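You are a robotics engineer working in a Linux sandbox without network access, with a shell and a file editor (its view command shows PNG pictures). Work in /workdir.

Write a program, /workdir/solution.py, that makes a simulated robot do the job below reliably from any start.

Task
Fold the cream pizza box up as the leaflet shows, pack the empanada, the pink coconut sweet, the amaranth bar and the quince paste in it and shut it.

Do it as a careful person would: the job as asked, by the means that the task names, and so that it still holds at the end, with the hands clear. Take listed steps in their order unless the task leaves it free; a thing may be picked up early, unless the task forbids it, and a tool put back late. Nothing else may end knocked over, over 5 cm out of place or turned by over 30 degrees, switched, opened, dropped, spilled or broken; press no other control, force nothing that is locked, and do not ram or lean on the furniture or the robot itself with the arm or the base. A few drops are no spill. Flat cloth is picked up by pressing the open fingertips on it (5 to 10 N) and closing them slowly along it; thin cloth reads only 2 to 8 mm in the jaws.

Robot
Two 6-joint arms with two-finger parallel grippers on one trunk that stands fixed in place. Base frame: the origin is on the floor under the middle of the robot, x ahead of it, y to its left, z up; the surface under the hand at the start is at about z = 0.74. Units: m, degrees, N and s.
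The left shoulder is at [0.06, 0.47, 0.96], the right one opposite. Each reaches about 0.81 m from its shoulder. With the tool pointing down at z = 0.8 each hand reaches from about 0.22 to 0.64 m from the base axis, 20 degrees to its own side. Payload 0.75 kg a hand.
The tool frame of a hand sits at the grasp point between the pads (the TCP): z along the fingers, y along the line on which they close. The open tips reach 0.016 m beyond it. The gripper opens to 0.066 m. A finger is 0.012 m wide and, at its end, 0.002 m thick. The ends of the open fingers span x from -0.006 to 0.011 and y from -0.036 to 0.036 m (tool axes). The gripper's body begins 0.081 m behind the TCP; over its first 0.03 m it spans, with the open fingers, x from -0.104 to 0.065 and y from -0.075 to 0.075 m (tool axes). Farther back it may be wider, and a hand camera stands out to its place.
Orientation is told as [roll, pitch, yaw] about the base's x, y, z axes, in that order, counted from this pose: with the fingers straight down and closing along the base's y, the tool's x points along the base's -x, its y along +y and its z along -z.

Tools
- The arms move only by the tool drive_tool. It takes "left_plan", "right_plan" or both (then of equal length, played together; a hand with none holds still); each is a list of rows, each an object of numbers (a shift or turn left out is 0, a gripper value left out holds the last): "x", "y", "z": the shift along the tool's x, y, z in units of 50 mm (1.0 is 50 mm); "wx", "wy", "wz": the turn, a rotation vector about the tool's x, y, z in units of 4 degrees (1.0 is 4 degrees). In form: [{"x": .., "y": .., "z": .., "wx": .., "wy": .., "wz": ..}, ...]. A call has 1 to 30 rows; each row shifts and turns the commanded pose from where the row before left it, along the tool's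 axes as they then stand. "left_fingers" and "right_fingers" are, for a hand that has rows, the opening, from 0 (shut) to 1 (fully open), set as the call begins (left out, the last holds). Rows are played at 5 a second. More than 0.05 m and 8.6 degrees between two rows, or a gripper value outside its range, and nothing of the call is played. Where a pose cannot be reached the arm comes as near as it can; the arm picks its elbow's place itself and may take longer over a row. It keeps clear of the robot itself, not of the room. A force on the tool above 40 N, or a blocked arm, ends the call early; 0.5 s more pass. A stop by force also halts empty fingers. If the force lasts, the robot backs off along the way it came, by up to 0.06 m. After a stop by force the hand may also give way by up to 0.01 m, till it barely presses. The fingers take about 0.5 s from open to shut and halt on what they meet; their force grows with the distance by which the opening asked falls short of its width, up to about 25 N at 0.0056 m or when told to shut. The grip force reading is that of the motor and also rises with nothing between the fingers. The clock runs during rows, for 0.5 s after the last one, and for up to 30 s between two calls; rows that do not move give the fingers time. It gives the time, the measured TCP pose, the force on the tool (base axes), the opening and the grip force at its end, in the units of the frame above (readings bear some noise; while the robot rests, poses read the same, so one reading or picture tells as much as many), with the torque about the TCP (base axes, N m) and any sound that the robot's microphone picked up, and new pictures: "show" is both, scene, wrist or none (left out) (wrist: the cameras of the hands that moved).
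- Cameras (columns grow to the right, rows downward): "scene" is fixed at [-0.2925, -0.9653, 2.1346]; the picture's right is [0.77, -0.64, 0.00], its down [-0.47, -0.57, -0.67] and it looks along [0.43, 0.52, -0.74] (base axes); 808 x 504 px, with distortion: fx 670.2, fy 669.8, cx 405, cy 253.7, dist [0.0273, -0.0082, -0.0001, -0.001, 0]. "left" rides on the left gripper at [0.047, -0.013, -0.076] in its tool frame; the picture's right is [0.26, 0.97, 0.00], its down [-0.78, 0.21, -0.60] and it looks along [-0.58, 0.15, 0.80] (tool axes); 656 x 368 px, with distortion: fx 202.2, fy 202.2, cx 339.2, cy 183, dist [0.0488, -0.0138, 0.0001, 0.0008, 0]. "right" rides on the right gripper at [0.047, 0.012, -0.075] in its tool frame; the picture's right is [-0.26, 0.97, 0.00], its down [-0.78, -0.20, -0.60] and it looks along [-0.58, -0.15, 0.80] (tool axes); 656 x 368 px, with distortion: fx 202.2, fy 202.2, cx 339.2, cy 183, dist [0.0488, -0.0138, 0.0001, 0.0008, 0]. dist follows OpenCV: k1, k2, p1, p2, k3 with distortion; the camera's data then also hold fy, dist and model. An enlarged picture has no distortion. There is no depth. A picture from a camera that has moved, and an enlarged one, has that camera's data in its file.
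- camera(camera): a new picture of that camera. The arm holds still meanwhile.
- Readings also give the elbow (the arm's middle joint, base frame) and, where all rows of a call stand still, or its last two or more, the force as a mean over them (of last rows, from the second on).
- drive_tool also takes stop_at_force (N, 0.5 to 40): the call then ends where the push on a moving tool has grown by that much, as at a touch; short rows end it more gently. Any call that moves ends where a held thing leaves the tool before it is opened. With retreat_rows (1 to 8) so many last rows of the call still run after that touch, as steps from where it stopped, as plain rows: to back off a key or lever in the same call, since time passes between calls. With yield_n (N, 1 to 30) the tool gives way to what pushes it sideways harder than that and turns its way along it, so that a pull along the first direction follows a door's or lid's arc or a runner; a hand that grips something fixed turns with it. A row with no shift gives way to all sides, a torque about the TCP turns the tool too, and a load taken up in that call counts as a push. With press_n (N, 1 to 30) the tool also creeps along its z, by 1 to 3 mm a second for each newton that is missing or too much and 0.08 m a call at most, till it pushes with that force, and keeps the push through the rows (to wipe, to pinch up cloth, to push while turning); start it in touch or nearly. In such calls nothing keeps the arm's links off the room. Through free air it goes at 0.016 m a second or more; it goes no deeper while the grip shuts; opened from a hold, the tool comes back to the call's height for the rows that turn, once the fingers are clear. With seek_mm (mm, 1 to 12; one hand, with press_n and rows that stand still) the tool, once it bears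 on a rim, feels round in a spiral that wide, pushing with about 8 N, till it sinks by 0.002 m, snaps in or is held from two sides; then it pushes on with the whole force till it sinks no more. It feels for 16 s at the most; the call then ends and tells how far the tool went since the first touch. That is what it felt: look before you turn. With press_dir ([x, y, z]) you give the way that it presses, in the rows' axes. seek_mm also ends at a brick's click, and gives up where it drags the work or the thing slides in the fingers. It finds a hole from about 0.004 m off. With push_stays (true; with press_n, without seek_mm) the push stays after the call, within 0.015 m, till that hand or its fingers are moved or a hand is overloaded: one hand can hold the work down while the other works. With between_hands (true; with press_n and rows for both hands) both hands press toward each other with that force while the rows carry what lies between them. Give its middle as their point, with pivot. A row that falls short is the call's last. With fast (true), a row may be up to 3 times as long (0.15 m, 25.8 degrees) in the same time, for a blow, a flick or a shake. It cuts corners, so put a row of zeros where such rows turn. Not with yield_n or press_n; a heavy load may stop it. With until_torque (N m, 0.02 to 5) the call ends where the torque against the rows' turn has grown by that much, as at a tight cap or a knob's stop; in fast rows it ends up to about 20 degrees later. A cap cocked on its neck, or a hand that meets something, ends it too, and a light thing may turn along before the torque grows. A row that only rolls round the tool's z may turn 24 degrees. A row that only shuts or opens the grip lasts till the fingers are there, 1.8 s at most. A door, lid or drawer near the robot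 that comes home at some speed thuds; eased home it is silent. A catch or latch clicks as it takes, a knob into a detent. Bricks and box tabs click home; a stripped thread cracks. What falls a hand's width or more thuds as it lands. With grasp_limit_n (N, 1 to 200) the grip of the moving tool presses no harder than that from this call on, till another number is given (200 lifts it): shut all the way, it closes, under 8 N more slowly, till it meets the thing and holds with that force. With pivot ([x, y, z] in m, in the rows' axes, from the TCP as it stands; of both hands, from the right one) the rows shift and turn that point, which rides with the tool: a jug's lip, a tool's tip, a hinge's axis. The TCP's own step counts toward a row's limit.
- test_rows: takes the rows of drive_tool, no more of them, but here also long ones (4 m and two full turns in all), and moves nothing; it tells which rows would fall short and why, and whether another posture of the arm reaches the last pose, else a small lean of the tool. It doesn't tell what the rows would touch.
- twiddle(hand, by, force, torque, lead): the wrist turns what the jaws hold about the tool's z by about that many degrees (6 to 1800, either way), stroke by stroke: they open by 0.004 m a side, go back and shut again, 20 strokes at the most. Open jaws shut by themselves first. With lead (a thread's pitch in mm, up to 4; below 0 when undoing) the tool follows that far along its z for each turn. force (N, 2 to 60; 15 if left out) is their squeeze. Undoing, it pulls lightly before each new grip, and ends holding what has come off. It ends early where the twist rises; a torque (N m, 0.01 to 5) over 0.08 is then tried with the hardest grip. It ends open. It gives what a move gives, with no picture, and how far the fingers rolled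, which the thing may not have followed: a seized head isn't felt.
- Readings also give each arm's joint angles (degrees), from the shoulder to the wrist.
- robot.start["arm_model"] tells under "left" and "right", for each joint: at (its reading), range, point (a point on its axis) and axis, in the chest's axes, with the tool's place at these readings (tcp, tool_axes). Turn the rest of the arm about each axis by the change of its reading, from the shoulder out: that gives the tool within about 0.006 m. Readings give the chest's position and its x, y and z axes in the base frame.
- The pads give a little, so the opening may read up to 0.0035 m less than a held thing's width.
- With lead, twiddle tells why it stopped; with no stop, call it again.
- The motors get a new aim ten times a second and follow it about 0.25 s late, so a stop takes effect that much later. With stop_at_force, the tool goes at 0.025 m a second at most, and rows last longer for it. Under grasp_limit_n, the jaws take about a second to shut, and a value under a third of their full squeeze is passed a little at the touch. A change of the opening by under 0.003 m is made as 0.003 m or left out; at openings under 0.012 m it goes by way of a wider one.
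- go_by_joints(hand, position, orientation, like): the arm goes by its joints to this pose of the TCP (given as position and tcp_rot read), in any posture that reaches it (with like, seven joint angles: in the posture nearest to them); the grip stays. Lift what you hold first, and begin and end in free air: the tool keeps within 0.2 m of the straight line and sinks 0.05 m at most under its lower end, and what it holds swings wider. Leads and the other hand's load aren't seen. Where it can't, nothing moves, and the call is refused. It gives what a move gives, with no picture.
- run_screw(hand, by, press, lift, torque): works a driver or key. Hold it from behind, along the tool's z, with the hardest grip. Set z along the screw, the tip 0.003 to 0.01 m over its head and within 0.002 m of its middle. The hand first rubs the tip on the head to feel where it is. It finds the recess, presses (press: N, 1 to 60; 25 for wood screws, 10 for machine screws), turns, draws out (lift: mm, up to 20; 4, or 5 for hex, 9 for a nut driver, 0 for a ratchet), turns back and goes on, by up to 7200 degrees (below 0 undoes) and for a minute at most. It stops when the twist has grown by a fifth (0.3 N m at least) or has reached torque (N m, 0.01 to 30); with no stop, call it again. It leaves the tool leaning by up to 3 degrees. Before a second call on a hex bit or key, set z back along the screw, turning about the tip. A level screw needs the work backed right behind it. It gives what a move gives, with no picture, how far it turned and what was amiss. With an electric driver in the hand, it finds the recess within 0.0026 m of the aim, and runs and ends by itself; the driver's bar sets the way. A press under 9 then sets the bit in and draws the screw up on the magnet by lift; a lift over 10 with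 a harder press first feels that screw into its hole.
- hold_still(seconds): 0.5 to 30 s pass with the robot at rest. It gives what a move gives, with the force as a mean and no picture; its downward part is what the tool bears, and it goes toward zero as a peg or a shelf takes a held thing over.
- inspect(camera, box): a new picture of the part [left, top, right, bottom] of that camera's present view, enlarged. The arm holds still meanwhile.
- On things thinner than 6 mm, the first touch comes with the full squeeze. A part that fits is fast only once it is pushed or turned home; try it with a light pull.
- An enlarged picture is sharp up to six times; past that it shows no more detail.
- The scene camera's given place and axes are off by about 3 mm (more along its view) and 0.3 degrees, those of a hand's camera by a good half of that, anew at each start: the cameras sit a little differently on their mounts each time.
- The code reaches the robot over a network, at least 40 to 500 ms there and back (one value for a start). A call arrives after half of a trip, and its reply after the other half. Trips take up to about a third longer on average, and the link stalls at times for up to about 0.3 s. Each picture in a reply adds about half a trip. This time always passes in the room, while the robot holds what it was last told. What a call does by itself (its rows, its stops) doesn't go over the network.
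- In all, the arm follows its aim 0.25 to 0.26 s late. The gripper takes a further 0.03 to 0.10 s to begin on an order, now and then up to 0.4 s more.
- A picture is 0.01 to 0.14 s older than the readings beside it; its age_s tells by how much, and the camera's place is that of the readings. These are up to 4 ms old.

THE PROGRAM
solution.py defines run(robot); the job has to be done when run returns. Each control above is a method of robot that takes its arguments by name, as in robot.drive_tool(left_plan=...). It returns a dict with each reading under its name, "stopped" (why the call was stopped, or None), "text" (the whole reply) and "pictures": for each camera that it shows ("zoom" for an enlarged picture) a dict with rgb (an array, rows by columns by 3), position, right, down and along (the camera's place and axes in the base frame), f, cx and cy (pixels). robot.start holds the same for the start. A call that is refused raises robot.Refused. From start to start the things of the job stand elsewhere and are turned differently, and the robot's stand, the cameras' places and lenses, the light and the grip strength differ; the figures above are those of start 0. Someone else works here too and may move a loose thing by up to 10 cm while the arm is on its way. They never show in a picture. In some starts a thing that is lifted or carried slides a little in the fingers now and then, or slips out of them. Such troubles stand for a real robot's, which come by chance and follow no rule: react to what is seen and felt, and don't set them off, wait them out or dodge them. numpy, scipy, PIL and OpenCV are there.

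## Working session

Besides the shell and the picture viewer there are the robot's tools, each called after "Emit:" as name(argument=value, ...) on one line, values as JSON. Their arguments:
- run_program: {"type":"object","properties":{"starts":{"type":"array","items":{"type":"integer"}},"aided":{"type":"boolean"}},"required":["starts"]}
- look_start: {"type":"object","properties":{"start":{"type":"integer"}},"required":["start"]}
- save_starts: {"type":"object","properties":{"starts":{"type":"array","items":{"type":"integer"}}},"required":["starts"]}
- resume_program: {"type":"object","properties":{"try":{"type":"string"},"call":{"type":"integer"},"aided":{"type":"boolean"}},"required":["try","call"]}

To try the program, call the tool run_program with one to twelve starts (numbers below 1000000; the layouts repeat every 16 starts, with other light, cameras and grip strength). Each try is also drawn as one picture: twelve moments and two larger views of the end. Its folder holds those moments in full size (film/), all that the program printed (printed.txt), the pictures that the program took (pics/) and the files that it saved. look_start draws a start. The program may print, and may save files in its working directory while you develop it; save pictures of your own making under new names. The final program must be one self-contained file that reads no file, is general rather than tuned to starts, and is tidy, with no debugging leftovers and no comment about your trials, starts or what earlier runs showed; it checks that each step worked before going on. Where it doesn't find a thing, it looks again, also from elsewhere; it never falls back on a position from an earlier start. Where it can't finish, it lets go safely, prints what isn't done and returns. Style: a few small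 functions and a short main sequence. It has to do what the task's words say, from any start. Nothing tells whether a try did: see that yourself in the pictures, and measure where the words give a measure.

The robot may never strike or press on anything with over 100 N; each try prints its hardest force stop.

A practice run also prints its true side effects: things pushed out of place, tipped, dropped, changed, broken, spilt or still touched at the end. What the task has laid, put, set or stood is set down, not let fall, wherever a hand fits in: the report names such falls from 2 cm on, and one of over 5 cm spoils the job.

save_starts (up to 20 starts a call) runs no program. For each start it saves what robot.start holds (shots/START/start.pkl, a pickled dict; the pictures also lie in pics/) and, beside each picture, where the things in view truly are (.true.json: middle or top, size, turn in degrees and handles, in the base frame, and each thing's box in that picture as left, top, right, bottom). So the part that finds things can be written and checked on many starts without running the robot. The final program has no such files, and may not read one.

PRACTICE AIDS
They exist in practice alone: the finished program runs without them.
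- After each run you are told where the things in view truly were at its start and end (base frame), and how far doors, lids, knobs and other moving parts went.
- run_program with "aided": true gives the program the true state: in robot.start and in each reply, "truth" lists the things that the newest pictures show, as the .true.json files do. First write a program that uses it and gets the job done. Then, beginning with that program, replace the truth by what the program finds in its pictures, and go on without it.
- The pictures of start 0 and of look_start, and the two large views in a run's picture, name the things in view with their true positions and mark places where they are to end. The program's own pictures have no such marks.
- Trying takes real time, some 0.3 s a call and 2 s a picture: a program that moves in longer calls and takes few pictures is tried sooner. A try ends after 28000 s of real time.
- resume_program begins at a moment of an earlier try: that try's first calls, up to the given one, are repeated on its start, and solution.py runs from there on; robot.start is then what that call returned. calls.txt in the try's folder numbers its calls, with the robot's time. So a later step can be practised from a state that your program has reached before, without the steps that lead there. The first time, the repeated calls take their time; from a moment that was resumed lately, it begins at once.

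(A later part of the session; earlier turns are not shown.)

```bash
cd /workdir && ls && ls dev && cat mk.sh at.sh lg.sh
```

```text
__pycache__
at.sh
dev
dry.py
geo.py
lg.sh
mk.sh
mont.py
pics
rect.py
runs
shots
solution.py
start0
tmp
aid.py
cal.py
core.py
e1.py
e2.py
e3.py
e4.py
e5.py
e6.py
flatfit.py
fold.py
kin.py
lib0.py
#!/bin/bash
cd /workdir/dev; cat "$@" > ../solution.py; python3 -m py_compile ../solution.py; date +%T
#!/bin/bash
cd /workdir; for D in $(ls -td runs/*/); do t=$(grep "^MARK $1 " $D/log.txt 2>/dev/null | tail -1 | cut -d' ' -f3); if [ -n "$t" ]; then echo $(basename $D) $(awk -v t=$t '$4=="hold_still" && ($2-t)^2<0.02 {print $1}' $D/calls.txt); break; fi; done
#!/bin/bash
cd /workdir; D=$(ls -td runs/*/ | head -1); echo $D; cut -c1-${1:-130} $D/log.txt; grep -A12 Traceback $D/printed.txt | tail -4; ls $D/pics | grep 'zoom.png' | tr '\n' ' '
```

```bash
cd /workdir && cat dev/core.py dev/aid.py dev/cal.py
```

```text
import json, pickle, time
import cv2
import numpy as np
from scipy.spatial.transform import Rotation as Rot
np.set_printoptions(precision=1, suppress=True, linewidth=200)
MM = 0.001
DOWN = np.diag([-1.0, 1.0, -1.0])
X, Y, Z = np.eye(3)
TIP = np.array([0.003, 0, 0.016])
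LOG = open('log.txt', 'a')
def log(*a): print(*a, file=LOG, flush=True)

def pose(p=(0, 0, 0), R=np.eye(3)):
    T = np.eye(4); T[:3, :3] = R; T[:3, 3] = p
    return T
def rotvec(v): return cv2.Rodrigues(np.asarray(v, float))[0]
def turn(axis, degrees): return rotvec(np.asarray(axis, float) * np.radians(degrees))
def logrot(R): return Rot.from_matrix(R).as_rotvec()
def twist(x): return pose(x[:3], rotvec(x[3:]))
def rpy(r): return Rot.from_euler('xyz', r, degrees=True).as_matrix() @ DOWN
def to_rpy(R): return Rot.from_matrix(R @ DOWN).as_euler('xyz', degrees=True)
def inv(T): return pose(-T[:3, :3].T @ T[:3, 3], T[:3, :3].T)
def apply(T, P): return np.asarray(P) @ T[:3, :3].T + T[:3, 3]
def blend(A, B, s):
    return pose(A[:3, 3] + s * (B[:3, 3] - A[:3, 3]), rotvec(s * logrot(B[:3, :3] @ A[:3, :3].T)) @ A[:3, :3])
def gap(A, B): return np.linalg.norm(A[:3, 3] - B[:3, 3]), np.degrees(np.linalg.norm(logrot(A[:3, :3].T @ B[:3, :3])))

BAND = np.radians([0.14, 0.47, 0.47, 0.14, 0.24, 0.15])
BAND_PER_LOAD = np.radians([0, 0.085, 0, 0, 0, 0])
SAG_PER_LOAD = np.radians([0, -0.17, -0.05, -0.3, -0.1, 0])
SAG = np.radians([0, -0.1, -0.1, 0, 0, 0])
GIVE = np.radians([0.6, 0.23, 0.25, 1.5, 1.0, 1.5])

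class Arm:
    def __init__(self, robot, hand, start):
        self.hand = hand
        model = start['arm_model'][hand]
        chest = np.array(start['chest position'])
        self.use = use = [i for i, (lo, hi) in enumerate(model['range']) if hi > lo]
        self.q0 = np.radians([model['at'][i] for i in use])
        self.lo, self.hi = np.radians([model['range'][i] for i in use]).T
        self.pts = np.array([model['point'][i] for i in use]) + chest
        self.axes = np.array([model['axis'][i] for i in use])
        self.axes /= np.linalg.norm(self.axes, axis=1)[:, None]
        self.T0 = pose(np.array(model['tcp']) + chest, Rot.from_matrix(np.array(model['tool_axes']).T).as_matrix())
        self.offsets, self.base, self.mount = np.zeros(6), np.eye(4), np.eye(4)
        self.way, self.trim, self.lost = np.zeros(6), np.zeros(6), False
        self.read(start)
        self.aim, self.cmd = self.q, self.fk(self.q)
    def fk(self, q, full=False):
        T = np.eye(4); pts = []; axes = []
        for p, a, d in zip(self.pts, self.axes, q - self.q0):
            pts.append(apply(T, p)); axes.append(T[:3, :3] @ a)
            R = rotvec(a * d)
            T = T @ pose(p - R @ p, R)
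        T = T @ self.T0
        return (T, np.array(pts), np.array(axes)) if full else T
    def jac(self, q):
        T, pts, axes = self.fk(q, True)
        return T, np.vstack([np.cross(axes, T[:3, 3] - pts).T, axes.T])
    def ik(self, T, q):
        for _ in range(40):
            Tq, J = self.jac(q)
            e = np.r_[T[:3, 3] - Tq[:3, 3], logrot(T[:3, :3] @ Tq[:3, :3].T)]
            if np.abs(e).max() < 1e-6: break
            d = np.linalg.solve(J.T @ J + 1e-6 * np.eye(6), J.T @ e)
            q = np.clip(q + d * min(1, 0.3 / np.abs(d).max()), self.lo, self.hi)
        return q
    def home(self, T):
        """Joint angles near the usual elbow-up posture for a pose that points down."""
        d, s = T[:2, 3] - self.pts[1][:2], 1 if self.hand == 'right' else -1
        bearing, yaw = np.arctan2(d[1], d[0]), np.arctan2(-T[1, 0], -T[0, 0])
        return np.array([s * bearing, 0.5, 1.2, 0, 1.4, (s * (bearing - yaw) + np.pi) % (2 * np.pi) - np.pi])
    def true(self, q): return self.base @ self.fk(q + self.offsets)
    def joints(self, T, q): return self.ik(inv(self.base) @ T, q + self.offsets) - self.offsets
    @property
    def T(self): return self.true(self.q)
    def read(self, r):
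        h = self.hand
        self.q = self.ik(pose(r[h + '_position'], rpy(r[h + '_tcp_rot'])), np.radians(r[h + '_joint angles'])[self.use])
        self.width, self.squeeze, self.force = r[h + '_grip_width'], r[h + '_grasp_force'], np.array(r[h + '_ft_force'])
    def load(self, q):
        T, p, axes = self.fk(q, True)
        at = np.array([(p[1] + p[2]) / 2, (p[2] + p[3]) / 2, (p[3] + p[4]) / 2, (p[4] + p[5]) / 2, apply(T, [-0.015, 0, -0.11])])
        weight = np.outer([0.8, 0.4, 0.4, 0.2, 0.7], [0, 0, -9.81])
        return np.array([np.cross(at - p[j], weight)[max(j - 1, 0):].sum(0) @ axes[j] for j in range(6)])
    def row(self, q, push=None):
        self.way = np.clip(self.way + (q - self.aim) / np.radians(0.06), -1, 1)
        self.aim = q
        g = self.load(q)
        lead = self.way * (BAND + BAND_PER_LOAD * np.abs(g))
        if push is not None:
            J = self.jac(q)[1]
            felt = np.linalg.lstsq(J.T, lead / GIVE, rcond=None)[0][2]
            lead = lead + GIVE * (J[:3].T @ (push - 0.6 * felt * Z))
        T = self.fk(q + lead + SAG + SAG_PER_LOAD * g + self.trim)
        T = blend(self.cmd, T, min(1, *np.array([0.048, 8.3]) / np.maximum(gap(self.cmd, T), 1e-9)))
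        D = inv(self.cmd) @ T
        self.cmd = T
        return dict(zip(('x', 'y', 'z', 'wx', 'wy', 'wz'), np.r_[D[:3, 3] / 0.05, np.degrees(logrot(D[:3, :3])) / 4].tolist()))

class Rig:
    def __init__(self, robot, start=None):
        self.robot = robot
        self.L, self.R = self.arms = [Arm(robot, h, start or robot.start) for h in ('left', 'right')]
        self.reply, self.start = robot.start, start or robot.start
    def take(self, r):
        self.reply = r
        for a in self.arms: a.read(r)
        if r['stopped']:
            log('STOPPED', r['stopped'][:90])
            for a in self.arms:
                if a.hand + ' hand' in r['stopped']: a.aim, a.cmd, a.lost = a.q, a.fk(a.q), True
        return r
    def jump(self, arm, T):
        q = arm.joints(T, arm.q); arm.cmd = arm.fk(q); arm.aim = q; arm.way = np.zeros(6); arm.lost = False
        like = np.zeros(7); like[arm.use] = np.degrees(q)
        self.take(self.robot.go_by_joints(hand=arm.hand, position=arm.cmd[:3, 3].tolist(), orientation=to_rpy(arm.cmd[:3, :3]).tolist(), like=like.tolist()))
    def move(self, paths, step=0.025, rate=6, grip={}, push={}, rest=0, **kw):
        """paths: arm -> list of true poses (equal lengths), passed one after the other."""
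        paths = {a: (p if isinstance(p, list) else [p]) for a, p in paths.items()}
        last = {a: a.true(a.aim) for a in paths}
        rows = {a: [] for a in paths}
        for k in range(len(next(iter(paths.values())))):
            n = max(1, *[int(np.ceil(max(np.array(gap(last[a], p[k])) / [step, rate]) - 1e-6)) for a, p in paths.items()])
            for a, p in paths.items():
                for i in range(n):
                    T = blend(last[a], p[k], (i + 1) / n)
                    q = a.joints(T, a.aim)
                    if gap(a.true(q), T)[0] > 1e-3: raise RuntimeError(f'{a.hand} out of reach {T[:3,3]*1000} {np.degrees(q)}')
                    rows[a].append(a.row(q, push.get(a)))
                last[a] = p[k]
        for a in rows: rows[a] += [{}] * rest
        for i in range(0, len(next(iter(rows.values()))), 30):
            args = {a.hand + '_plan': r[i:i + 30] for a, r in rows.items()}
            args.update({a.hand + '_fingers': float(np.clip(w / 0.066, 0, 1)) for a, w in grip.items()})
            r = self.take(self.robot.drive_tool(**args, **kw))
            if 'heard' in r['text'] or 'sound' in r['text']: log('SOUND',[l for l in r['text'].split('\n') if 'heard' in l or 'sound' in l])
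            if 'short' in r['text']: log('SHORT', r['text'].split('\n')[-1][:300])
        return r
import os
SHORT={'left side':'SL','right side':'SR','left front ear':'FL','right front ear':'FR','left back ear':'BL','right back ear':'BR','front wall':'FW','wall top':'WT','inner wall':'IW','back wall':'BW','lid':'LID','left lid wing':'WL','right lid wing':'WR','lid flap':'LF'}
def truth(r): return {t['name']:t for t in r.get('truth',[])}
SEEN={}
def tstr(r,every=False):
    T=truth(r); s=''
    b=T.get('cream pizza box')
    if b: s+='box(%d,%d,%d|%d t%d) '%(*np.round(np.array(b['centre'])*1000),b['yaw'],b['tilt'])
    for n,k in SHORT.items():
        t=T.get('cream pizza box '+n)
        if t and (abs(t['now']-SEEN.get(k,0))>1.5 or every): s+='%s%d '%(k,round(t['now'])); SEEN[k]=t['now']
    return s
def true_box(r):
    T=truth(r); b=T['cream pizza box']; c=np.array(b['centre'][:2]); yaw=np.radians(b['yaw'])
    piv={'left side':(-81.5,0),'right side':(81.5,0),'front wall':(0,-86.5),'back wall':(0,86.7)}
    A=[(0,0),(0,1.8)];Bp=[c,T['cream pizza box inside']['top'][:2]] if 'cream pizza box inside' in T else [c,c]
    for n,p in piv.items():
        if 'cream pizza box '+n in T: A.append(p);Bp.append(T['cream pizza box '+n]['pivot'][:2])
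    A=np.array(A)/1000;Bp=np.array(Bp); a=A-A.mean(0);bb=Bp-Bp.mean(0)
    y2=np.arctan2((a[:,0]*bb[:,1]-a[:,1]*bb[:,0]).sum(),(a*bb).sum()) if len(A)>3 else yaw
    yaw=np.clip(y2,yaw-0.0087,yaw+0.0087); R=rotvec([0,0,yaw])
    return pose(np.r_[Bp.mean(0)-R[:2,:2]@A.mean(0),0.74],R)
def zoom_at(rig,p,half=0.15):
    if DRY: return
    c=rig.start['pictures']['scene']; v=np.array(p)-c['position']; z=v@c['along']
    u=c['cx']+c['f']*(v@c['right'])/z; w=c['cy']+c['f']*(v@c['down'])/z; h=c['f']*half/z
    return rig.robot.inspect(camera='scene',box=[int(max(0,u-h*1.6)),int(max(0,w-h)),int(min(808,u+h*1.6)),int(min(504,w+h))])
DRY=False
def mark(rig,name,**more):
    if DRY: return
    t=rig.take(rig.robot.hold_still(seconds=0.5))['time']
    log('MARK',name,t,tstr(rig.reply,True))
    pickle.dump(dict(name=name,arms=[a.__dict__ for a in rig.arms],start=rig.start,more=more),open('/workdir/tmp/marks/%.1f_%.4f.pkl'%(t,rig.reply['left_position'][0]),'wb'))
def resumed(robot):
    s=robot.start
    if s['time']==0: return Rig(robot),None,{}
    off=lambda f: abs(float(f.split('_')[0])-s['time'])+1000*abs(float(f.split('_')[1][:-4])-s['left_position'][0])
    f=min(os.listdir('/workdir/tmp/marks'),key=off); assert off(f)<1.5,f
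    m=pickle.load(open('/workdir/tmp/marks/'+f,'rb'))
    rig=Rig(robot,m['start'])
    for a,d in zip(rig.arms,m['arms']): a.__dict__.update(d)
    tstr(s,True)
    return rig,m['name'],m['more']
def show(rig,tag,arm=None,H=None):
    if DRY: return
    s=''
    if arm is not None:
        T=inv(H)@arm.T; w=arm.width/2
        s='tips %s %s w%.1f sq%.0f F%s'%(apply(T,TIP+[0,w,0])/MM,apply(T,TIP-[0,w,0])/MM,arm.width/MM,arm.squeeze,np.round(arm.force).astype(int))
    log(tag,s,tstr(rig.reply))
CAL={(1, 'left'): ([0.009083871593972366, 0.003628461105524203, 0.004912411365220552, -0.03471140981618252, 0.0030570085588597037, -0.01541906881832119], [[0.9999767580003673, 7.636320575642343e-05, -0.006817450237124572, 0.0071103036423883215], [-9.729033323819988e-05, 0.9999952847629984, -0.0030693625333066475, -0.0011747843579498762], [0.006817183704868285, 0.00306995446718918, 0.9999720503023589, -0.0011878384802597175], [0.0, 0.0, 0.0, 1.0]]), (1, 'right'): ([-0.019457788267359617, 0.0045143756335115845, -0.0033179780740790962, 0.06254334723225664, 0.04248094354518099, -0.008008173704398385], [[0.9999999663433004, 0.00018278519840920904, 0.00018412759030187088, 0.00890220816727303], [-0.0001815289549530967, 0.9999768649838514, -0.006799745900160341, 0.00078939201102185], [-0.00018536622341058827, 0.00679971224681429, 0.9999768645087364, 0.004368319523781139], [0.0, 0.0, 0.0, 1.0]]), (4, 'left'): ([0.0005168458444195339, 0.0013651959458459016, -0.002670582782506575, -0.004811440787563558, 0.011378229076430877, 0.05161228490052584], [[0.9999990698028758, 5.089564828173395e-06, 0.0013639528875713566, 0.0004214874281738487], [-5.333655260722725e-06, 0.9999999839734134, 0.00017895453354570574, -0.0023440120093953243], [-0.0013639519549111475, -0.00017896164193720724, 0.9999990538034501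, 0.0008417014864585681], [0.0, 0.0, 0.0, 1.0]]), (4, 'right'): ([0.011382443039385267, 0.006546212631769848, -0.006250698346313675, -0.040589493060101595, 0.03218384947967512, -0.03252214168773621], [[0.9999996529715686, -0.00011202272853722552, 0.0008255347665375716, 0.005253455616429446], [0.00011021742475780752, 0.999997603421378, 0.002186550621379366, -0.001121866360158763], [-0.0008257777314452871, -0.0021864588742681193, 0.9999972687406349, 0.0005919482307231716], [0.0, 0.0, 0.0, 1.0]])}
```

```bash
cd /workdir && cat dev/fold.py dev/e4.py dev/e6.py
```

```text
def hinge(B,u,v,out):
    """Frame on a crease: x outward over the flat flap, z up, origin on the table."""
    return B@pose([u*MM,v*MM,0],turn(Z,out))
def finger(H,x,z,lean,side,half,pitch=0,y=0):
    """Tool pose with the tip of one finger at (x,y,z) mm of H; half>0 outer finger, <0 inner; side=+1: tool y outward."""
    Rm=turn(Y,lean)@turn(X,pitch)@turn(Z,-90*side)@DOWN
    return H@pose(np.array([x,y,z])*MM-Rm@(TIP+[0,side*half*MM,0]),Rm)
def post(B,u,v,z,toward,lean,spin=0):
    """Tool pose with the middle between the tips at (u,v,z) mm of B, the wrist leaning to the bearing 'toward'."""
    Rm=turn(Z,toward+180)@turn(Y,-lean)@DOWN@turn(Z,spin)
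    return B@pose(np.array([u,v,z+6*np.sin(np.radians(lean))])*MM-Rm@TIP,Rm)
def up(T,d): return pose(np.array([0,0,d*MM]))@T
def cs(a): return np.array([np.cos(np.radians(a)),np.sin(np.radians(a))])
def face(r,angle):
    """Point (x,z) on the outer face of a flap."""
    return r*cs(angle)+1.5*cs(angle-90)+[0,1.5]
PAD=4.7; VERB=False
def travel(rig,arm,T,height=0.86,**kw):
    """Rise, cross over and come down to T."""
    A=arm.true(arm.aim)
    path=[up(A,max(height-A[2,3],0)/MM),up(T,max(height-T[2,3],0)/MM)]
    rig.move({arm:path[0]})
    if arm.lost: rig.jump(arm,up(path[0],10))
    qa,qb=arm.aim,arm.joints(path[1],arm.home(path[1]))
    n=int(np.ceil(max(np.degrees(np.abs(qb-qa)).max()/10,1)))
    rig.move({arm:[arm.true(qa+(qb-qa)*(i+1)/n) for i in range(n)]+[T]},step=0.03,rate=7,**kw)
def hold(rig,arm,B,u,v,force=15,w=60):
    T=post(B,u,v,3,90 if arm is rig.L else -90,25,180)
    travel(rig,arm,up(T,10),grip={arm:w*MM})
    rig.move({arm:[up(T,4),T]},step=0.003)
    rig.move({arm:T},push={arm:-Z*force})
def crimp(rig,arm,H,side,length,start,goal,wait,reach=61,most=44,N=22,S=10):
    """One hand folds a flap: the inner finger holds the card down, the outer one brings the flap over."""
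    edge=face(length,start)
    roll0=np.interp(start,[0,6,35,55,80],[-2.4,-2,0,17,30])
    anchor=min((reach-(edge[1]-3)*np.sin(np.radians(roll0)))/np.cos(np.radians(roll0))-edge[0],45)
    A=np.array([-anchor,3.0])
    h=max((edge-A)@cs(roll0+90),0)
    def jaw(angle):
        d=face(length,angle)-A
        roll=np.degrees(np.arctan2(d[1],d[0])-np.arcsin(min(h/np.linalg.norm(d),1)))
        if angle>90+roll-PAD:
            d=face(length-h,angle)-A; roll=np.degrees(np.arctan2(d[1],d[0]))
        P=np.array([face(r,angle)-A for r in np.linspace(5,length,80)]); t=P@cs(roll+90)
        return roll,(P@cs(roll)-t*np.tan(np.radians(PAD)))[t>=min(-0.01,t.max())].max()
    end=start
    while end<min(goal,36 if start<4 else 110 if h>length-23 else 180) and jaw(end+2)[0]<most: end+=2
    log(' crimp from %d to %d anchor %d h %d'%(start,end,anchor,h))
    at=lambda roll,w,z=0: finger(H,-anchor,3+z+2*np.sin(np.radians(max(roll,0))),-roll,side,-w/2)
    press={arm:-Z*(N if start<15 else 19)}
    travel(rig,arm,at(roll0,66,edge[1]+10),height=0.83,grip={arm:0.066},grasp_limit_n=S)
    rig.move({arm:[at(roll0,66,10),at(roll0,66,4),at(roll0,66)]},step=0.006)
    rig.move({arm:at(roll0,66)},push=press)
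    roll,w=roll0,jaw(start)[1]
    rig.move({arm:at(roll,w-2)},push=press,grip={arm:(w-np.interp(h,[4,15],[14,6]))*MM},rest=5)
    for angle in np.linspace(start,end,int(np.ceil((end-start)/18))+1)[1:]:
        roll,w=jaw(angle)
        r=rig.move({arm:at(roll,w-2)},push=press,rate=4,grip={arm:(w-np.interp(h,[4,15],[14,6]))*MM})
        if VERB or angle==end: show(rig,'  to %d roll %d w %.1f'%(angle,roll,w),arm,H)
    if wait and end>40: rig.take(rig.robot.hold_still(seconds=wait if end>=goal else 2))
    rest=max(0.6*(end-11),start)
    for angle in np.linspace(end,rest+6,int(np.ceil((end-rest)/26))+1)[1:] if end else []:
        roll,w=jaw(angle); w=min(w,66)
        rig.move({arm:at(roll,w-1)},push={arm:-Z*8},rate=4,grip={arm:(w-1)*MM})
    if not end: w=arm.width/MM
    rig.move({arm:at(roll,w,4)},grip={arm:(w+3)*MM},rest=1)
    w=min(w+10,66)
    T=at(roll,w,5)@pose([0,0,-(h+12)*MM])
    rig.move({arm:[at(roll,w,5),T,up(T,30)]},step=0.012,grip={arm:w*MM}); show(rig,'  off')
    return 0.6*(end-11)
def carried(H,before,now):
    """H after the slide and turn that the holding hand has made on the table."""
    R=turn(Z,np.degrees(logrot(now[:3,:3]@before[:3,:3].T)[2]))
    p0,p1=apply(before,TIP)*[1,1,0],apply(now,TIP)*[1,1,0]
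    return pose(p1-R@p0,R)@H
def sweep(rig,arm,H,side,length,start,end,wait,lean=15,pitch=20,w=45):
    """Bring a raised flap over with the pad of the outer finger, while the other hand holds the box."""
    def tip(angle):
        return face(length,angle)-np.interp(angle,[12,25,50],[9,12,8])*cs(max(angle,90-lean-PAD))
    H0,T0=H,rig.R.T
    at=lambda p: finger(H,*p,lean,side,w/2,pitch)
    first=tip(start); first[1]=max(first[1],2.5)
    travel(rig,arm,at(first+[9,25]),grip={arm:w*MM})
    rig.move({arm:[at(first+[8,1]),at(first)]},step=0.006); show(rig,' touch',arm,H)
    for part in np.array_split(np.arange(start+5,end+1,5),4):
        H=carried(H0,T0,rig.R.T)
        rig.move({arm:[at(tip(a)) for a in part]},step=0.01); show(rig,' swept %d %s'%(part[-1],apply(inv(H0)@H,[0,0,0])/MM),arm,H)
    aim=end
    for _ in range(3):
        H=carried(H0,T0,rig.R.T)
        x,_,z=apply(inv(H)@arm.T,TIP+[0,side*arm.width/2,0])/MM
        short=end-np.degrees(np.arctan2(z-1.5,x)+1.5/np.hypot(x,z-1.5))
        if short<2: break
        aim=min(aim+short,end+25); rig.move({arm:at(tip(aim))},step=0.003); show(rig,' more %d'%aim,arm,H)
    rig.take(rig.robot.hold_still(seconds=wait)); show(rig,' held',arm,H)
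    back=0.55*end-12
    rig.move({arm:[at(tip(a)) for a in np.linspace(aim,back,8)[1:]]+[at(tip(back)+[6,25])]},step=0.01); show(rig,' off',arm,H)
def turn_ear(rig,arm,B,su,sv,end,r=38,w=36,wait=4):
    """Sweep an ear inward with the tip of the outer finger, low down so that the side wall stays upright."""
    def at(angle,out=0,z=7):
        c,s=cs(angle)
        return post(B,su*(82.5-r*s+2*c+out-w/2),sv*(83.2+r*c+2*s+6),z,sv*90,20,180)
    travel(rig,arm,at(0,17,60),grip={arm:w*MM})
    rig.move({arm:[at(0,16,20),at(0,8)]},step=0.012)
    for part in np.array_split(np.arange(0,end+1,7.5),4):
        rig.move({arm:[at(a) for a in part]},step=0.01)
    rig.take(rig.robot.hold_still(seconds=wait)); show(rig,' held',arm,B)
    rig.move({arm:[at(a) for a in np.linspace(end,60,6)[1:]]+[at(55,0,65)]},step=0.012); show(rig,' off',arm,B)
def chain(wall,top,inner,length=48.4):
    return np.array([0,1.5])+49.1*cs(wall)+6.8*cs(wall+top)+length*cs(wall+top+inner)+1.5*cs(wall+top+inner-90)
def lift_front(rig,B,side,end=48,F=17):
    """Press a fingertip against the edge of the flat front flap and curl it up."""
    R=rig.R; H=hinge(B,0,-86.5,-90); w=30
    at=lambda p: finger(H,*p,10,side,w/2)
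    edge=lambda a: chain(0.1*a,0.45*a,0.45*a)
    travel(rig,R,at((112,25)),grip={R:w*MM})
    rig.move({R:[at((112,3)),at((112,0))]},step=0.004); rig.move({R:at((112,0))},push={R:-Z*10}); show(rig,' down',R,H)
    rig.move({R:at(edge(0))},step=0.004,push={R:-Z*10-H[:3,0]*5}); show(rig,' touch',R,H)
    rig.move({R:at(edge(0))},push={R:-Z*10-H[:3,0]*F},rest=1); show(rig,' push',R,H)
    for part in np.array_split(np.arange(4,end+1,4),5):
        rig.move({R:[at(edge(a)) for a in part]},push={R:-F*H[:3,0]-Z*part.mean()/8}); show(rig,' lift %d'%part[-1],R,H)
    rig.take(rig.robot.hold_still(seconds=2))
    rig.move({R:[at(edge(end)+[3,0]),at(edge(end/2)+[12,5]),at(edge(end/2)+[15,30])]},step=0.008); show(rig,' off',R,H)
def raise_front(rig,B,side):
    """Slide the outer finger under the curled edge and stand the front wall up against the ears."""
    R=rig.R; H=hinge(B,0,-86.5,-90)
    at=lambda p: finger(H,*p,30,side,33)
    arc=lambda a: face(np.interp(a,[30,75],[64,42]),a)
    travel(rig,R,at((116,25)),grip={R:0.066})
    rig.move({R:[at((114,2)),at((90,2)),at((64,3))]},step=0.006); show(rig,' under',R,H)
    rig.move({R:[at(arc(a)) for a in np.arange(8,93,6)]},step=0.008); show(rig,' raise',R,H)
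    rig.take(rig.robot.hold_still(seconds=6)); show(rig,' held',R,H)
    rig.move({R:[at(arc(a)) for a in (85,70,55)]+[at((55,35)),at((85,60)),at((115,110))]},step=0.012); show(rig,' off',R,H)
def roll_front(rig,B,side,start):
    R=rig.R; H=hinge(B,0,-86.5,-90)
    at=lambda p,w,lean=25: finger(H,*p,lean,side,-w/2)
    def tip(wall,curl,s=36):
        top=np.interp(curl,[25,50,100,180],[3,12,15,90])
        return chain(wall,top,curl-top,s)
    wall,curl=start
    travel(rig,R,at(tip(wall,curl)+[30,25],0),grip={R:0},grasp_limit_n=200,height=0.87)
    rig.move({R:at(tip(wall,curl)+[14,-2],0)},step=0.008); show(rig,' touch',R,H)
    for wall,curl,w in ((wall,curl,0),(72,30,14),(78,42,34),(78,58,56),(76,75,56),(75,90,56)):
        rig.move({R:at(tip(wall,curl),w)},step=0.005,grip={R:w*MM}); show(rig,' roll %d %d'%(wall,curl),R,H)
    for wall,curl in ((75,105),(78,120),(81,135),(84,150),(87,160),(89,170),(90,180)):
        p=tip(wall,curl,np.interp(curl,[100,160],[36,32])); lean=min(27,0.7*(270-wall-curl)); w=(face(36,wall)[0]-p[0])/np.cos(np.radians(lean))
        rig.move({R:at(p,w,lean)},step=0.004,rate=3,grip={R:(w-1)*MM}); show(rig,' pinch %d %d (%d %d)'%(wall,curl,*p),R,H)
    rig.move({R:at(p,9.8,0)},grip={R:0},rest=4); show(rig,' shut',R,H)
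    if not DRY: log([l for l in rig.reply['text'].split('\n') if not l.startswith(('left','right','chest'))])
    rig.move({R:at(p+[-9,0],28,0)},grip={R:0.028},rest=2); show(rig,' open',R,H)
    rig.move({R:at(p+[-9,60],28,0)}); show(rig,' off',R,H)
def stage(n): log('==',n)
DONE=[0]; STOP='roll'
def run(robot):
    rig,at,more=resumed(robot) if not DRY else (Rig(robot),None,{}); L,R=rig.arms
    if at is None:
        for a in rig.arms: a.offsets,a.base=map(np.array,CAL[1,a.hand])
    def box(): return (FRONT if DONE[0]>3 else HOME) if DRY else true_box(rig.reply)
    HOME=pose([0.40,0.125,0.74]); FRONT=pose([0.40,0.055,0.74])
    def s_place():
        B=box()
        rig.jump(R,pose([0.3,-0.3,0.95],DOWN)); rig.jump(L,post(B,0,40,120,90,25,180))
        if not DRY: robot.camera(camera='scene')
        hold(rig,L,B,0,40,8)
        rig.move({L:post(HOME,0,40,3,90,25,180)},push={L:-Z*8},step=0.01,rate=2)
        rig.move({L:post(HOME,0,40,40,90,25,180)}); show(rig,'placed')
    def angle(*names): return sum(truth(rig.reply)['cream pizza box '+n]['now'] for n in names)
    def raise_flap(arm,names,u,v,out,side,length,rest,goal,wait=10,**k):
        a=0
        for _ in range(7):
            a2=crimp(rig,arm,hinge(box(),u,v,out),side,length,a,goal,wait,**k)
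            a=a2 if DRY else angle(*names)
            if a>=rest: break
    def s_lift():
        raise_flap(L,['right side'],81.5,55,0,1,49.2,11,60,most=40)
        raise_flap(L,['left side'],-81.5,30,180,-1,49.2,11,60,most=40)
    def s_sides():
        travel(rig,L,post(box(),-20,130,90,90,10)); hold(rig,R,box(),0,-65,22)
        sweep(rig,L,hinge(box(),-81.5,58,180),-1,49.2,20 if DRY else angle('left side'),140,10,lean=8,pitch=8)
        sweep(rig,L,hinge(box(),81.5,58,0),1,49.2,20 if DRY else angle('right side'),140,10,pitch=-10)
    def s_back():
        for su in (-1,1): turn_ear(rig,L,box(),su,1,135)
        hold(rig,L,box(),0,25)
        travel(rig,R,post(FRONT,0,-170,100,-90,0,-90))
        rig.move({L:post(FRONT,0,25,3,90,25,180)},push={L:-Z*15},step=0.01,rate=2)
    def s_ears():
        for su in (-1,1): turn_ear(rig,R,box(),su,-1,135,42)
    def s_front():
        hold(rig,L,box(),0,42,24,24); lift_front(rig,box(),-1)
        assert DRY or angle('front wall','wall top','inner wall')>7
    def s_raise(): raise_front(rig,box(),-1)
    def s_roll(): roll_front(rig,box(),-1,(52,24) if DRY else (angle('front wall'),angle('wall top','inner wall')))
    stages=[s_place,s_lift,s_sides,s_back,s_ears,s_front,s_raise,s_roll]
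    names=[s.__name__[2:] for s in stages]
    for s,n in list(zip(stages,names))[names.index(at)+1 if at else 0:]:
        DONE[0]=names.index(n); stage(n); s()
        if not DRY: zoom_at(rig,apply(box(),[0,0,0.02]),0.13)
        mark(rig,n)
        if n==STOP and not DRY: break
def run(robot):
    rig,at,more=resumed(robot); L,R=rig.arms
    box=lambda: true_box(rig.reply)
    ang=lambda n: truth(rig.reply)['cream pizza box '+n]['now']
    robot.camera(camera='scene')
    for name,u,v,out,side,length,goal in (('right lid wing',77.3,230,0,1,40.7,160),('left side',-81.5,30,180,-1,49.2,142)):
        log(name); a=0
        for k in range(5):
            got=crimp(rig,L,hinge(box(),u,v,out),side,length,a,goal,3); a=ang(name)
            if got>75: break
        zoom_at(rig,apply(box(),[0,0.1,0.02]),0.2)
```

View /workdir/start0/pics/000_scene.png

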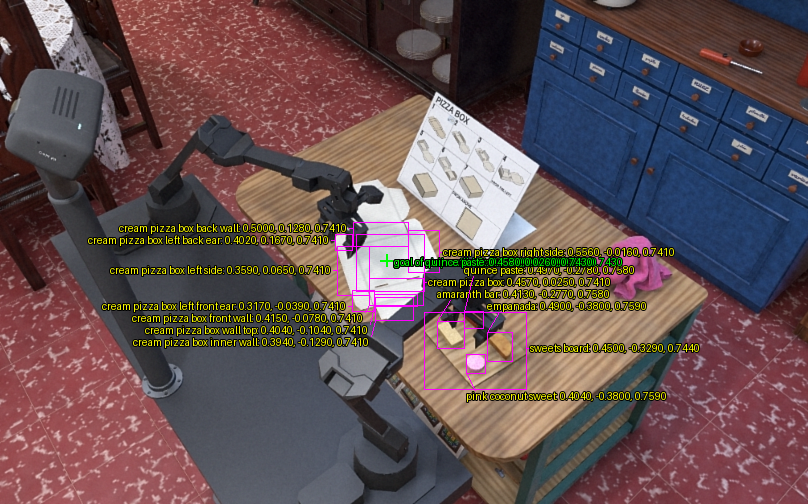

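```bash
cd /workdir && ls runs && ./lg.sh 150; ls tmp; cat dry.py
```

```text
002_start3
003_start1
004_start1
004_start17
005_start4
006_start3
007_start1
008_start1
009_start1
010_start1
011_start1
012_start1
013_start1
014_start1
015_start1
016_start1
017_start1
018_start1
019_start1
020_start1
021_start1
022_start1
023_start1
024_start1
025_start1
026_start1
027_start1
028_start1
029_start1
030_start1
031_start1
032_start1
runs/032_start1/
== roll
 touch tips [55.7  0.4 79. ] [55.7  0.4 79. ] w0.0 sq17 F[-8 -8  3] box(406,70,741|-2 t0) 
 roll 53 25 tips [41.5  0.9 80.6] [41.5  0.9 80.6] w0.0 sq17 F[ -8 -10   1] box(406,70,741|-2 t0) FW56 
 roll 72 30 tips [12.1  0.9 88.3] [24.6  0.9 82.5] w13.8 sq0 F[-10 -11   1] box(406,70,741|-2 t0) FL84 FR84 FW76 
 roll 78 42 tips [-5.   1.8 87.9] [25.6  1.8 73.6] w33.8 sq0 F[ -9 -11   4] box(406,70,741|-2 t0) FL87 FR87 FW84 WT4 IW31 
 roll 78 58 tips [-15.3   1.   83.4] [35.3  0.9 59.3] w56.0 sq0 F[1 1 6] box(406,70,741|-2 t0) FL90 FR90 FW88 WT6 IW36 
 roll 76 75 tips [-20.4   1.2  78.4] [30.2  1.3 54.2] w56.0 sq0 F[ -6 -10   6] box(406,70,741|-2 t0) FL95 FR96 FW91 IW41 
 roll 75 90 tips [-25.9   1.1  73.2] [24.6  1.2 48.6] w56.2 sq1 F[ -8 -10   7] box(406,70,741|-2 t0) FL99 FR100 FW93 WT10 IW48 
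 pinch 75 105 (-23 57) tips [-28.9   0.9  66.6] [ 4.3  1.2 49. ] w37.6 sq1 F[-8 -9 11] box(406,70,741|-2 t0) SL75 SR74 FL103 FR105 WT13 IW57 
 pinch 78 120 (-25 46) tips [-30.7   1.5  64.2] [ 2.   1.7 46.5] w37.2 sq0 F[-12 -17  19] box(406,70,741|-2 t0) FL106 FR107 WT16 
 pinch 81 135 (-24 36) tips [-31.8   1.8  62.8] [-0.5  2.4 45.8] w35.6 sq2 F[-16 -21  26] box(406,71,741|-1 t0) SR76 FL107 WT18 IW58 
STOPPED stopped in row 2 (right hand): the force on the tool passed its limit at 40 N (the reading
 pinch 84 150 (-20 28) tips [-33.    2.8  62.8] [ 0.4  3.4 44.6] w38.0 sq6 F[2 3 2] box(406,71,741|-1 t0) SL76 WT14 IW65 
 pinch 87 160 (-17 24) tips [-29.7   6.6  62.1] [-10.3   6.9  55.2] w20.6 sq0 F[-12 -16  18] box(409,81,741|-1 t0) FL101 FR101 IW62 
 pinch 89 170 (-13 20) tips [-29.7   6.4  61.6] [-12.    6.5  58. ] w18.0 sq8 F[-10 -12  16] box(409,81,741|-1 t0) IW65 
 pinch 90 180 (-8 18) tips [-23.3   7.3  60.1] [-13.7   7.3  59.4] w9.6 sq2 F[ -8 -11  16] box(409,82,741|-1 t0) FL104 FR104 WT17 
 shut tips [-18.5   7.5  60.2] [-18.5   7.5  60.2] w0.0 sq16 F[-1  2 18] box(409,82,742|-1 t0) FL97 FR97 FW87 IW71 
['time: 315.1', 'stops so far: 1, the hardest at 40 N']
 open tips [-29.5   7.6  59.1] [-1.9  7.7 57.6] w27.6 sq0 F[-2 -4 16] box(410,85,741|-1 t0) SL78 SR78 FL103 FR104 FW93 IW69 
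 off tips [-20.3   2.4  91.3] [ 7.7  2.4 90.8] w28.0 sq0 F[ 0  0 -6] box(407,107,742|-2 t0) FL82 FR82 FW64 WT7 IW40 
MARK roll 319.1 box(407,108,742|-2 t0) SL78 SR78 FL82 FR82 BL73 BR75 FW63 WT7 IW40 BW0 
198_zoom.png a.png
an1.py
an2.py
an3.py
an4.py
an5.py
an6.py
an7.py
an8.py
b.png
cal.py
fits.pkl
flat.png
log.txt
marks
scenes0.png
scenes1.png
scenes2.png
scenes3.png
top.py
top_a.png
top_b.png
"""Offline: run the stages with arms that follow perfectly; report reach and clearances per stage."""
import sys, pickle, numpy as np, os
from scipy.spatial import cKDTree
os.chdir('/workdir/tmp'); G={}; exec(compile(open('/workdir/solution.py').read(),'solution.py','exec'),G)
G['DRY']=True; G['log']=lambda *a: None
apply=G['apply']
def block(x,y,z,s=9):
    g=np.stack(np.meshgrid(*[np.linspace(a,b,max(2,int(abs(b-a)/s)+1)) for a,b in (x,y,z)]),-1).reshape(-1,3); return g
def cloud(w,hand):
    F=[]
    for s in (1,-1):
        for d in np.arange(0,88,6.):
            for x in np.linspace(-3-.37*d,9+.25*d,4):
                for y in (w/2+.08*min(d,60),w/2+min(2+.42*d,26)): F.append([x,s*y,16-d])
    c=-13 if hand=='left' else 12
    Bd=np.vstack([block((-18,18),(-76,76),(-72,-97)),block((-28,28),(-30,30),(-97,-165)),block((25,66),(c-22,c+22),(-72,-112)),block((-105,-68),(-22,22),(-95,-135)),block((-68,-28),(-15,15),(-115,-135))])
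    return np.array(F)/1000,Bd/1000
def links(a,q):
    T,p,ax=a.fk(q,True); P=np.vstack([np.linspace(p[2],p[4],25),np.linspace(p[4],apply(T,[0,0,-.15]),5)])
    return apply(a.base,P)
class Stub:
    def __init__(s,start): s.start=start
    def __getattr__(s,n): return lambda **k: k
LIM={'low':45,'-xmax':-590,'platf':20,'limit':4,'j5':20,'apart':30,'walls':12}
stats={}; cur=['']
def note(k,v):
    d=stats.setdefault(cur[0],{})
    if v<d.get(k,(9e9,))[0]:
        f=sys._getframe(); st=[]
        while f:
            if f.f_code.co_filename=='solution.py' and f.f_code.co_name not in('move','run','take'): st.append(f'{f.f_code.co_name}:{f.f_lineno}')
            f=f.f_back
        d[k]=(v,'<'.join(st))
def check(rig,qs):
    C=[]
    for a,q in zip(rig.arms,qs):
        T=a.true(q); F,B=cloud(a.width*1000,a.hand); C.append((apply(T,np.vstack([F,B])),links(a,q)))
        Bw=apply(T,B); note(a.hand[0]+' low',(Bw[:,2].min()-.74)*1000); note(a.hand[0]+' -xmax',-(C[-1][0][:,0]-np.maximum(C[-1][0][:,2]-.74,0)*.3).max()*1000)
        note(a.hand[0]+' platf',np.hypot(np.maximum(Bw[:,0]-.185,0),np.maximum(Bw[:,2]-.84,0)).min()*1000)
        m=np.degrees(np.minimum(q-a.lo,a.hi-q)); note(a.hand[0]+' limit',m.min()); note(a.hand[0]+' j5',abs(np.degrees(q[4])))
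        if 'WALLS' in G and G['WALLS'] is not None: note(a.hand[0]+' walls',cKDTree(G['WALLS']).query(Bw)[0].min()*1000)
    d=min(cKDTree(C[0][0]).query(C[1][0])[0].min(),cKDTree(C[0][1]).query(C[1][0])[0].min()-.035,cKDTree(C[1][1]).query(C[0][0])[0].min()-.035,cKDTree(C[0][1]).query(C[1][1])[0].min()-.07)
    note('apart',d*1000)
Rig=G['Rig']; Arm=G['Arm']
row0=Arm.row
def row(self,q,push=None):
    self.__dict__.setdefault('todo',[]).append(q); return row0(self,q,push)
Arm.row=row
def take(self,r):
    for a in self.arms:
        if a.hand+'_fingers' in r: a.width=max(r[a.hand+'_fingers']*.066,getattr(a,'floor',0))
    n=max(len(a.__dict__.setdefault('todo',[])) for a in self.arms)
    for i in range(max(n,1)): check(self,[a.todo[min(i,len(a.todo)-1)] if a.todo else a.aim for a in self.arms])
    for a in self.arms: a.todo=[]; a.q=a.aim
    return dict(text='',stopped=None)
Rig.take=take
def stage(name): cur[0]=name
G['stage']=stage
G['DRYBOX']=G['pose']([float(sys.argv[1]),float(sys.argv[2]),.74]) if len(sys.argv)>2 else G['pose']([.40,.07,.74])
try: G['run'](Stub(pickle.load(open('/workdir/shots/1/start.pkl','rb'))))
finally:
    for k,d in stats.items(): print(k.ljust(10),'; '.join(f'{n}={v:.0f} {w}' for n,(v,w) in d.items() if v<LIM[n.split()[-1]]))
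```

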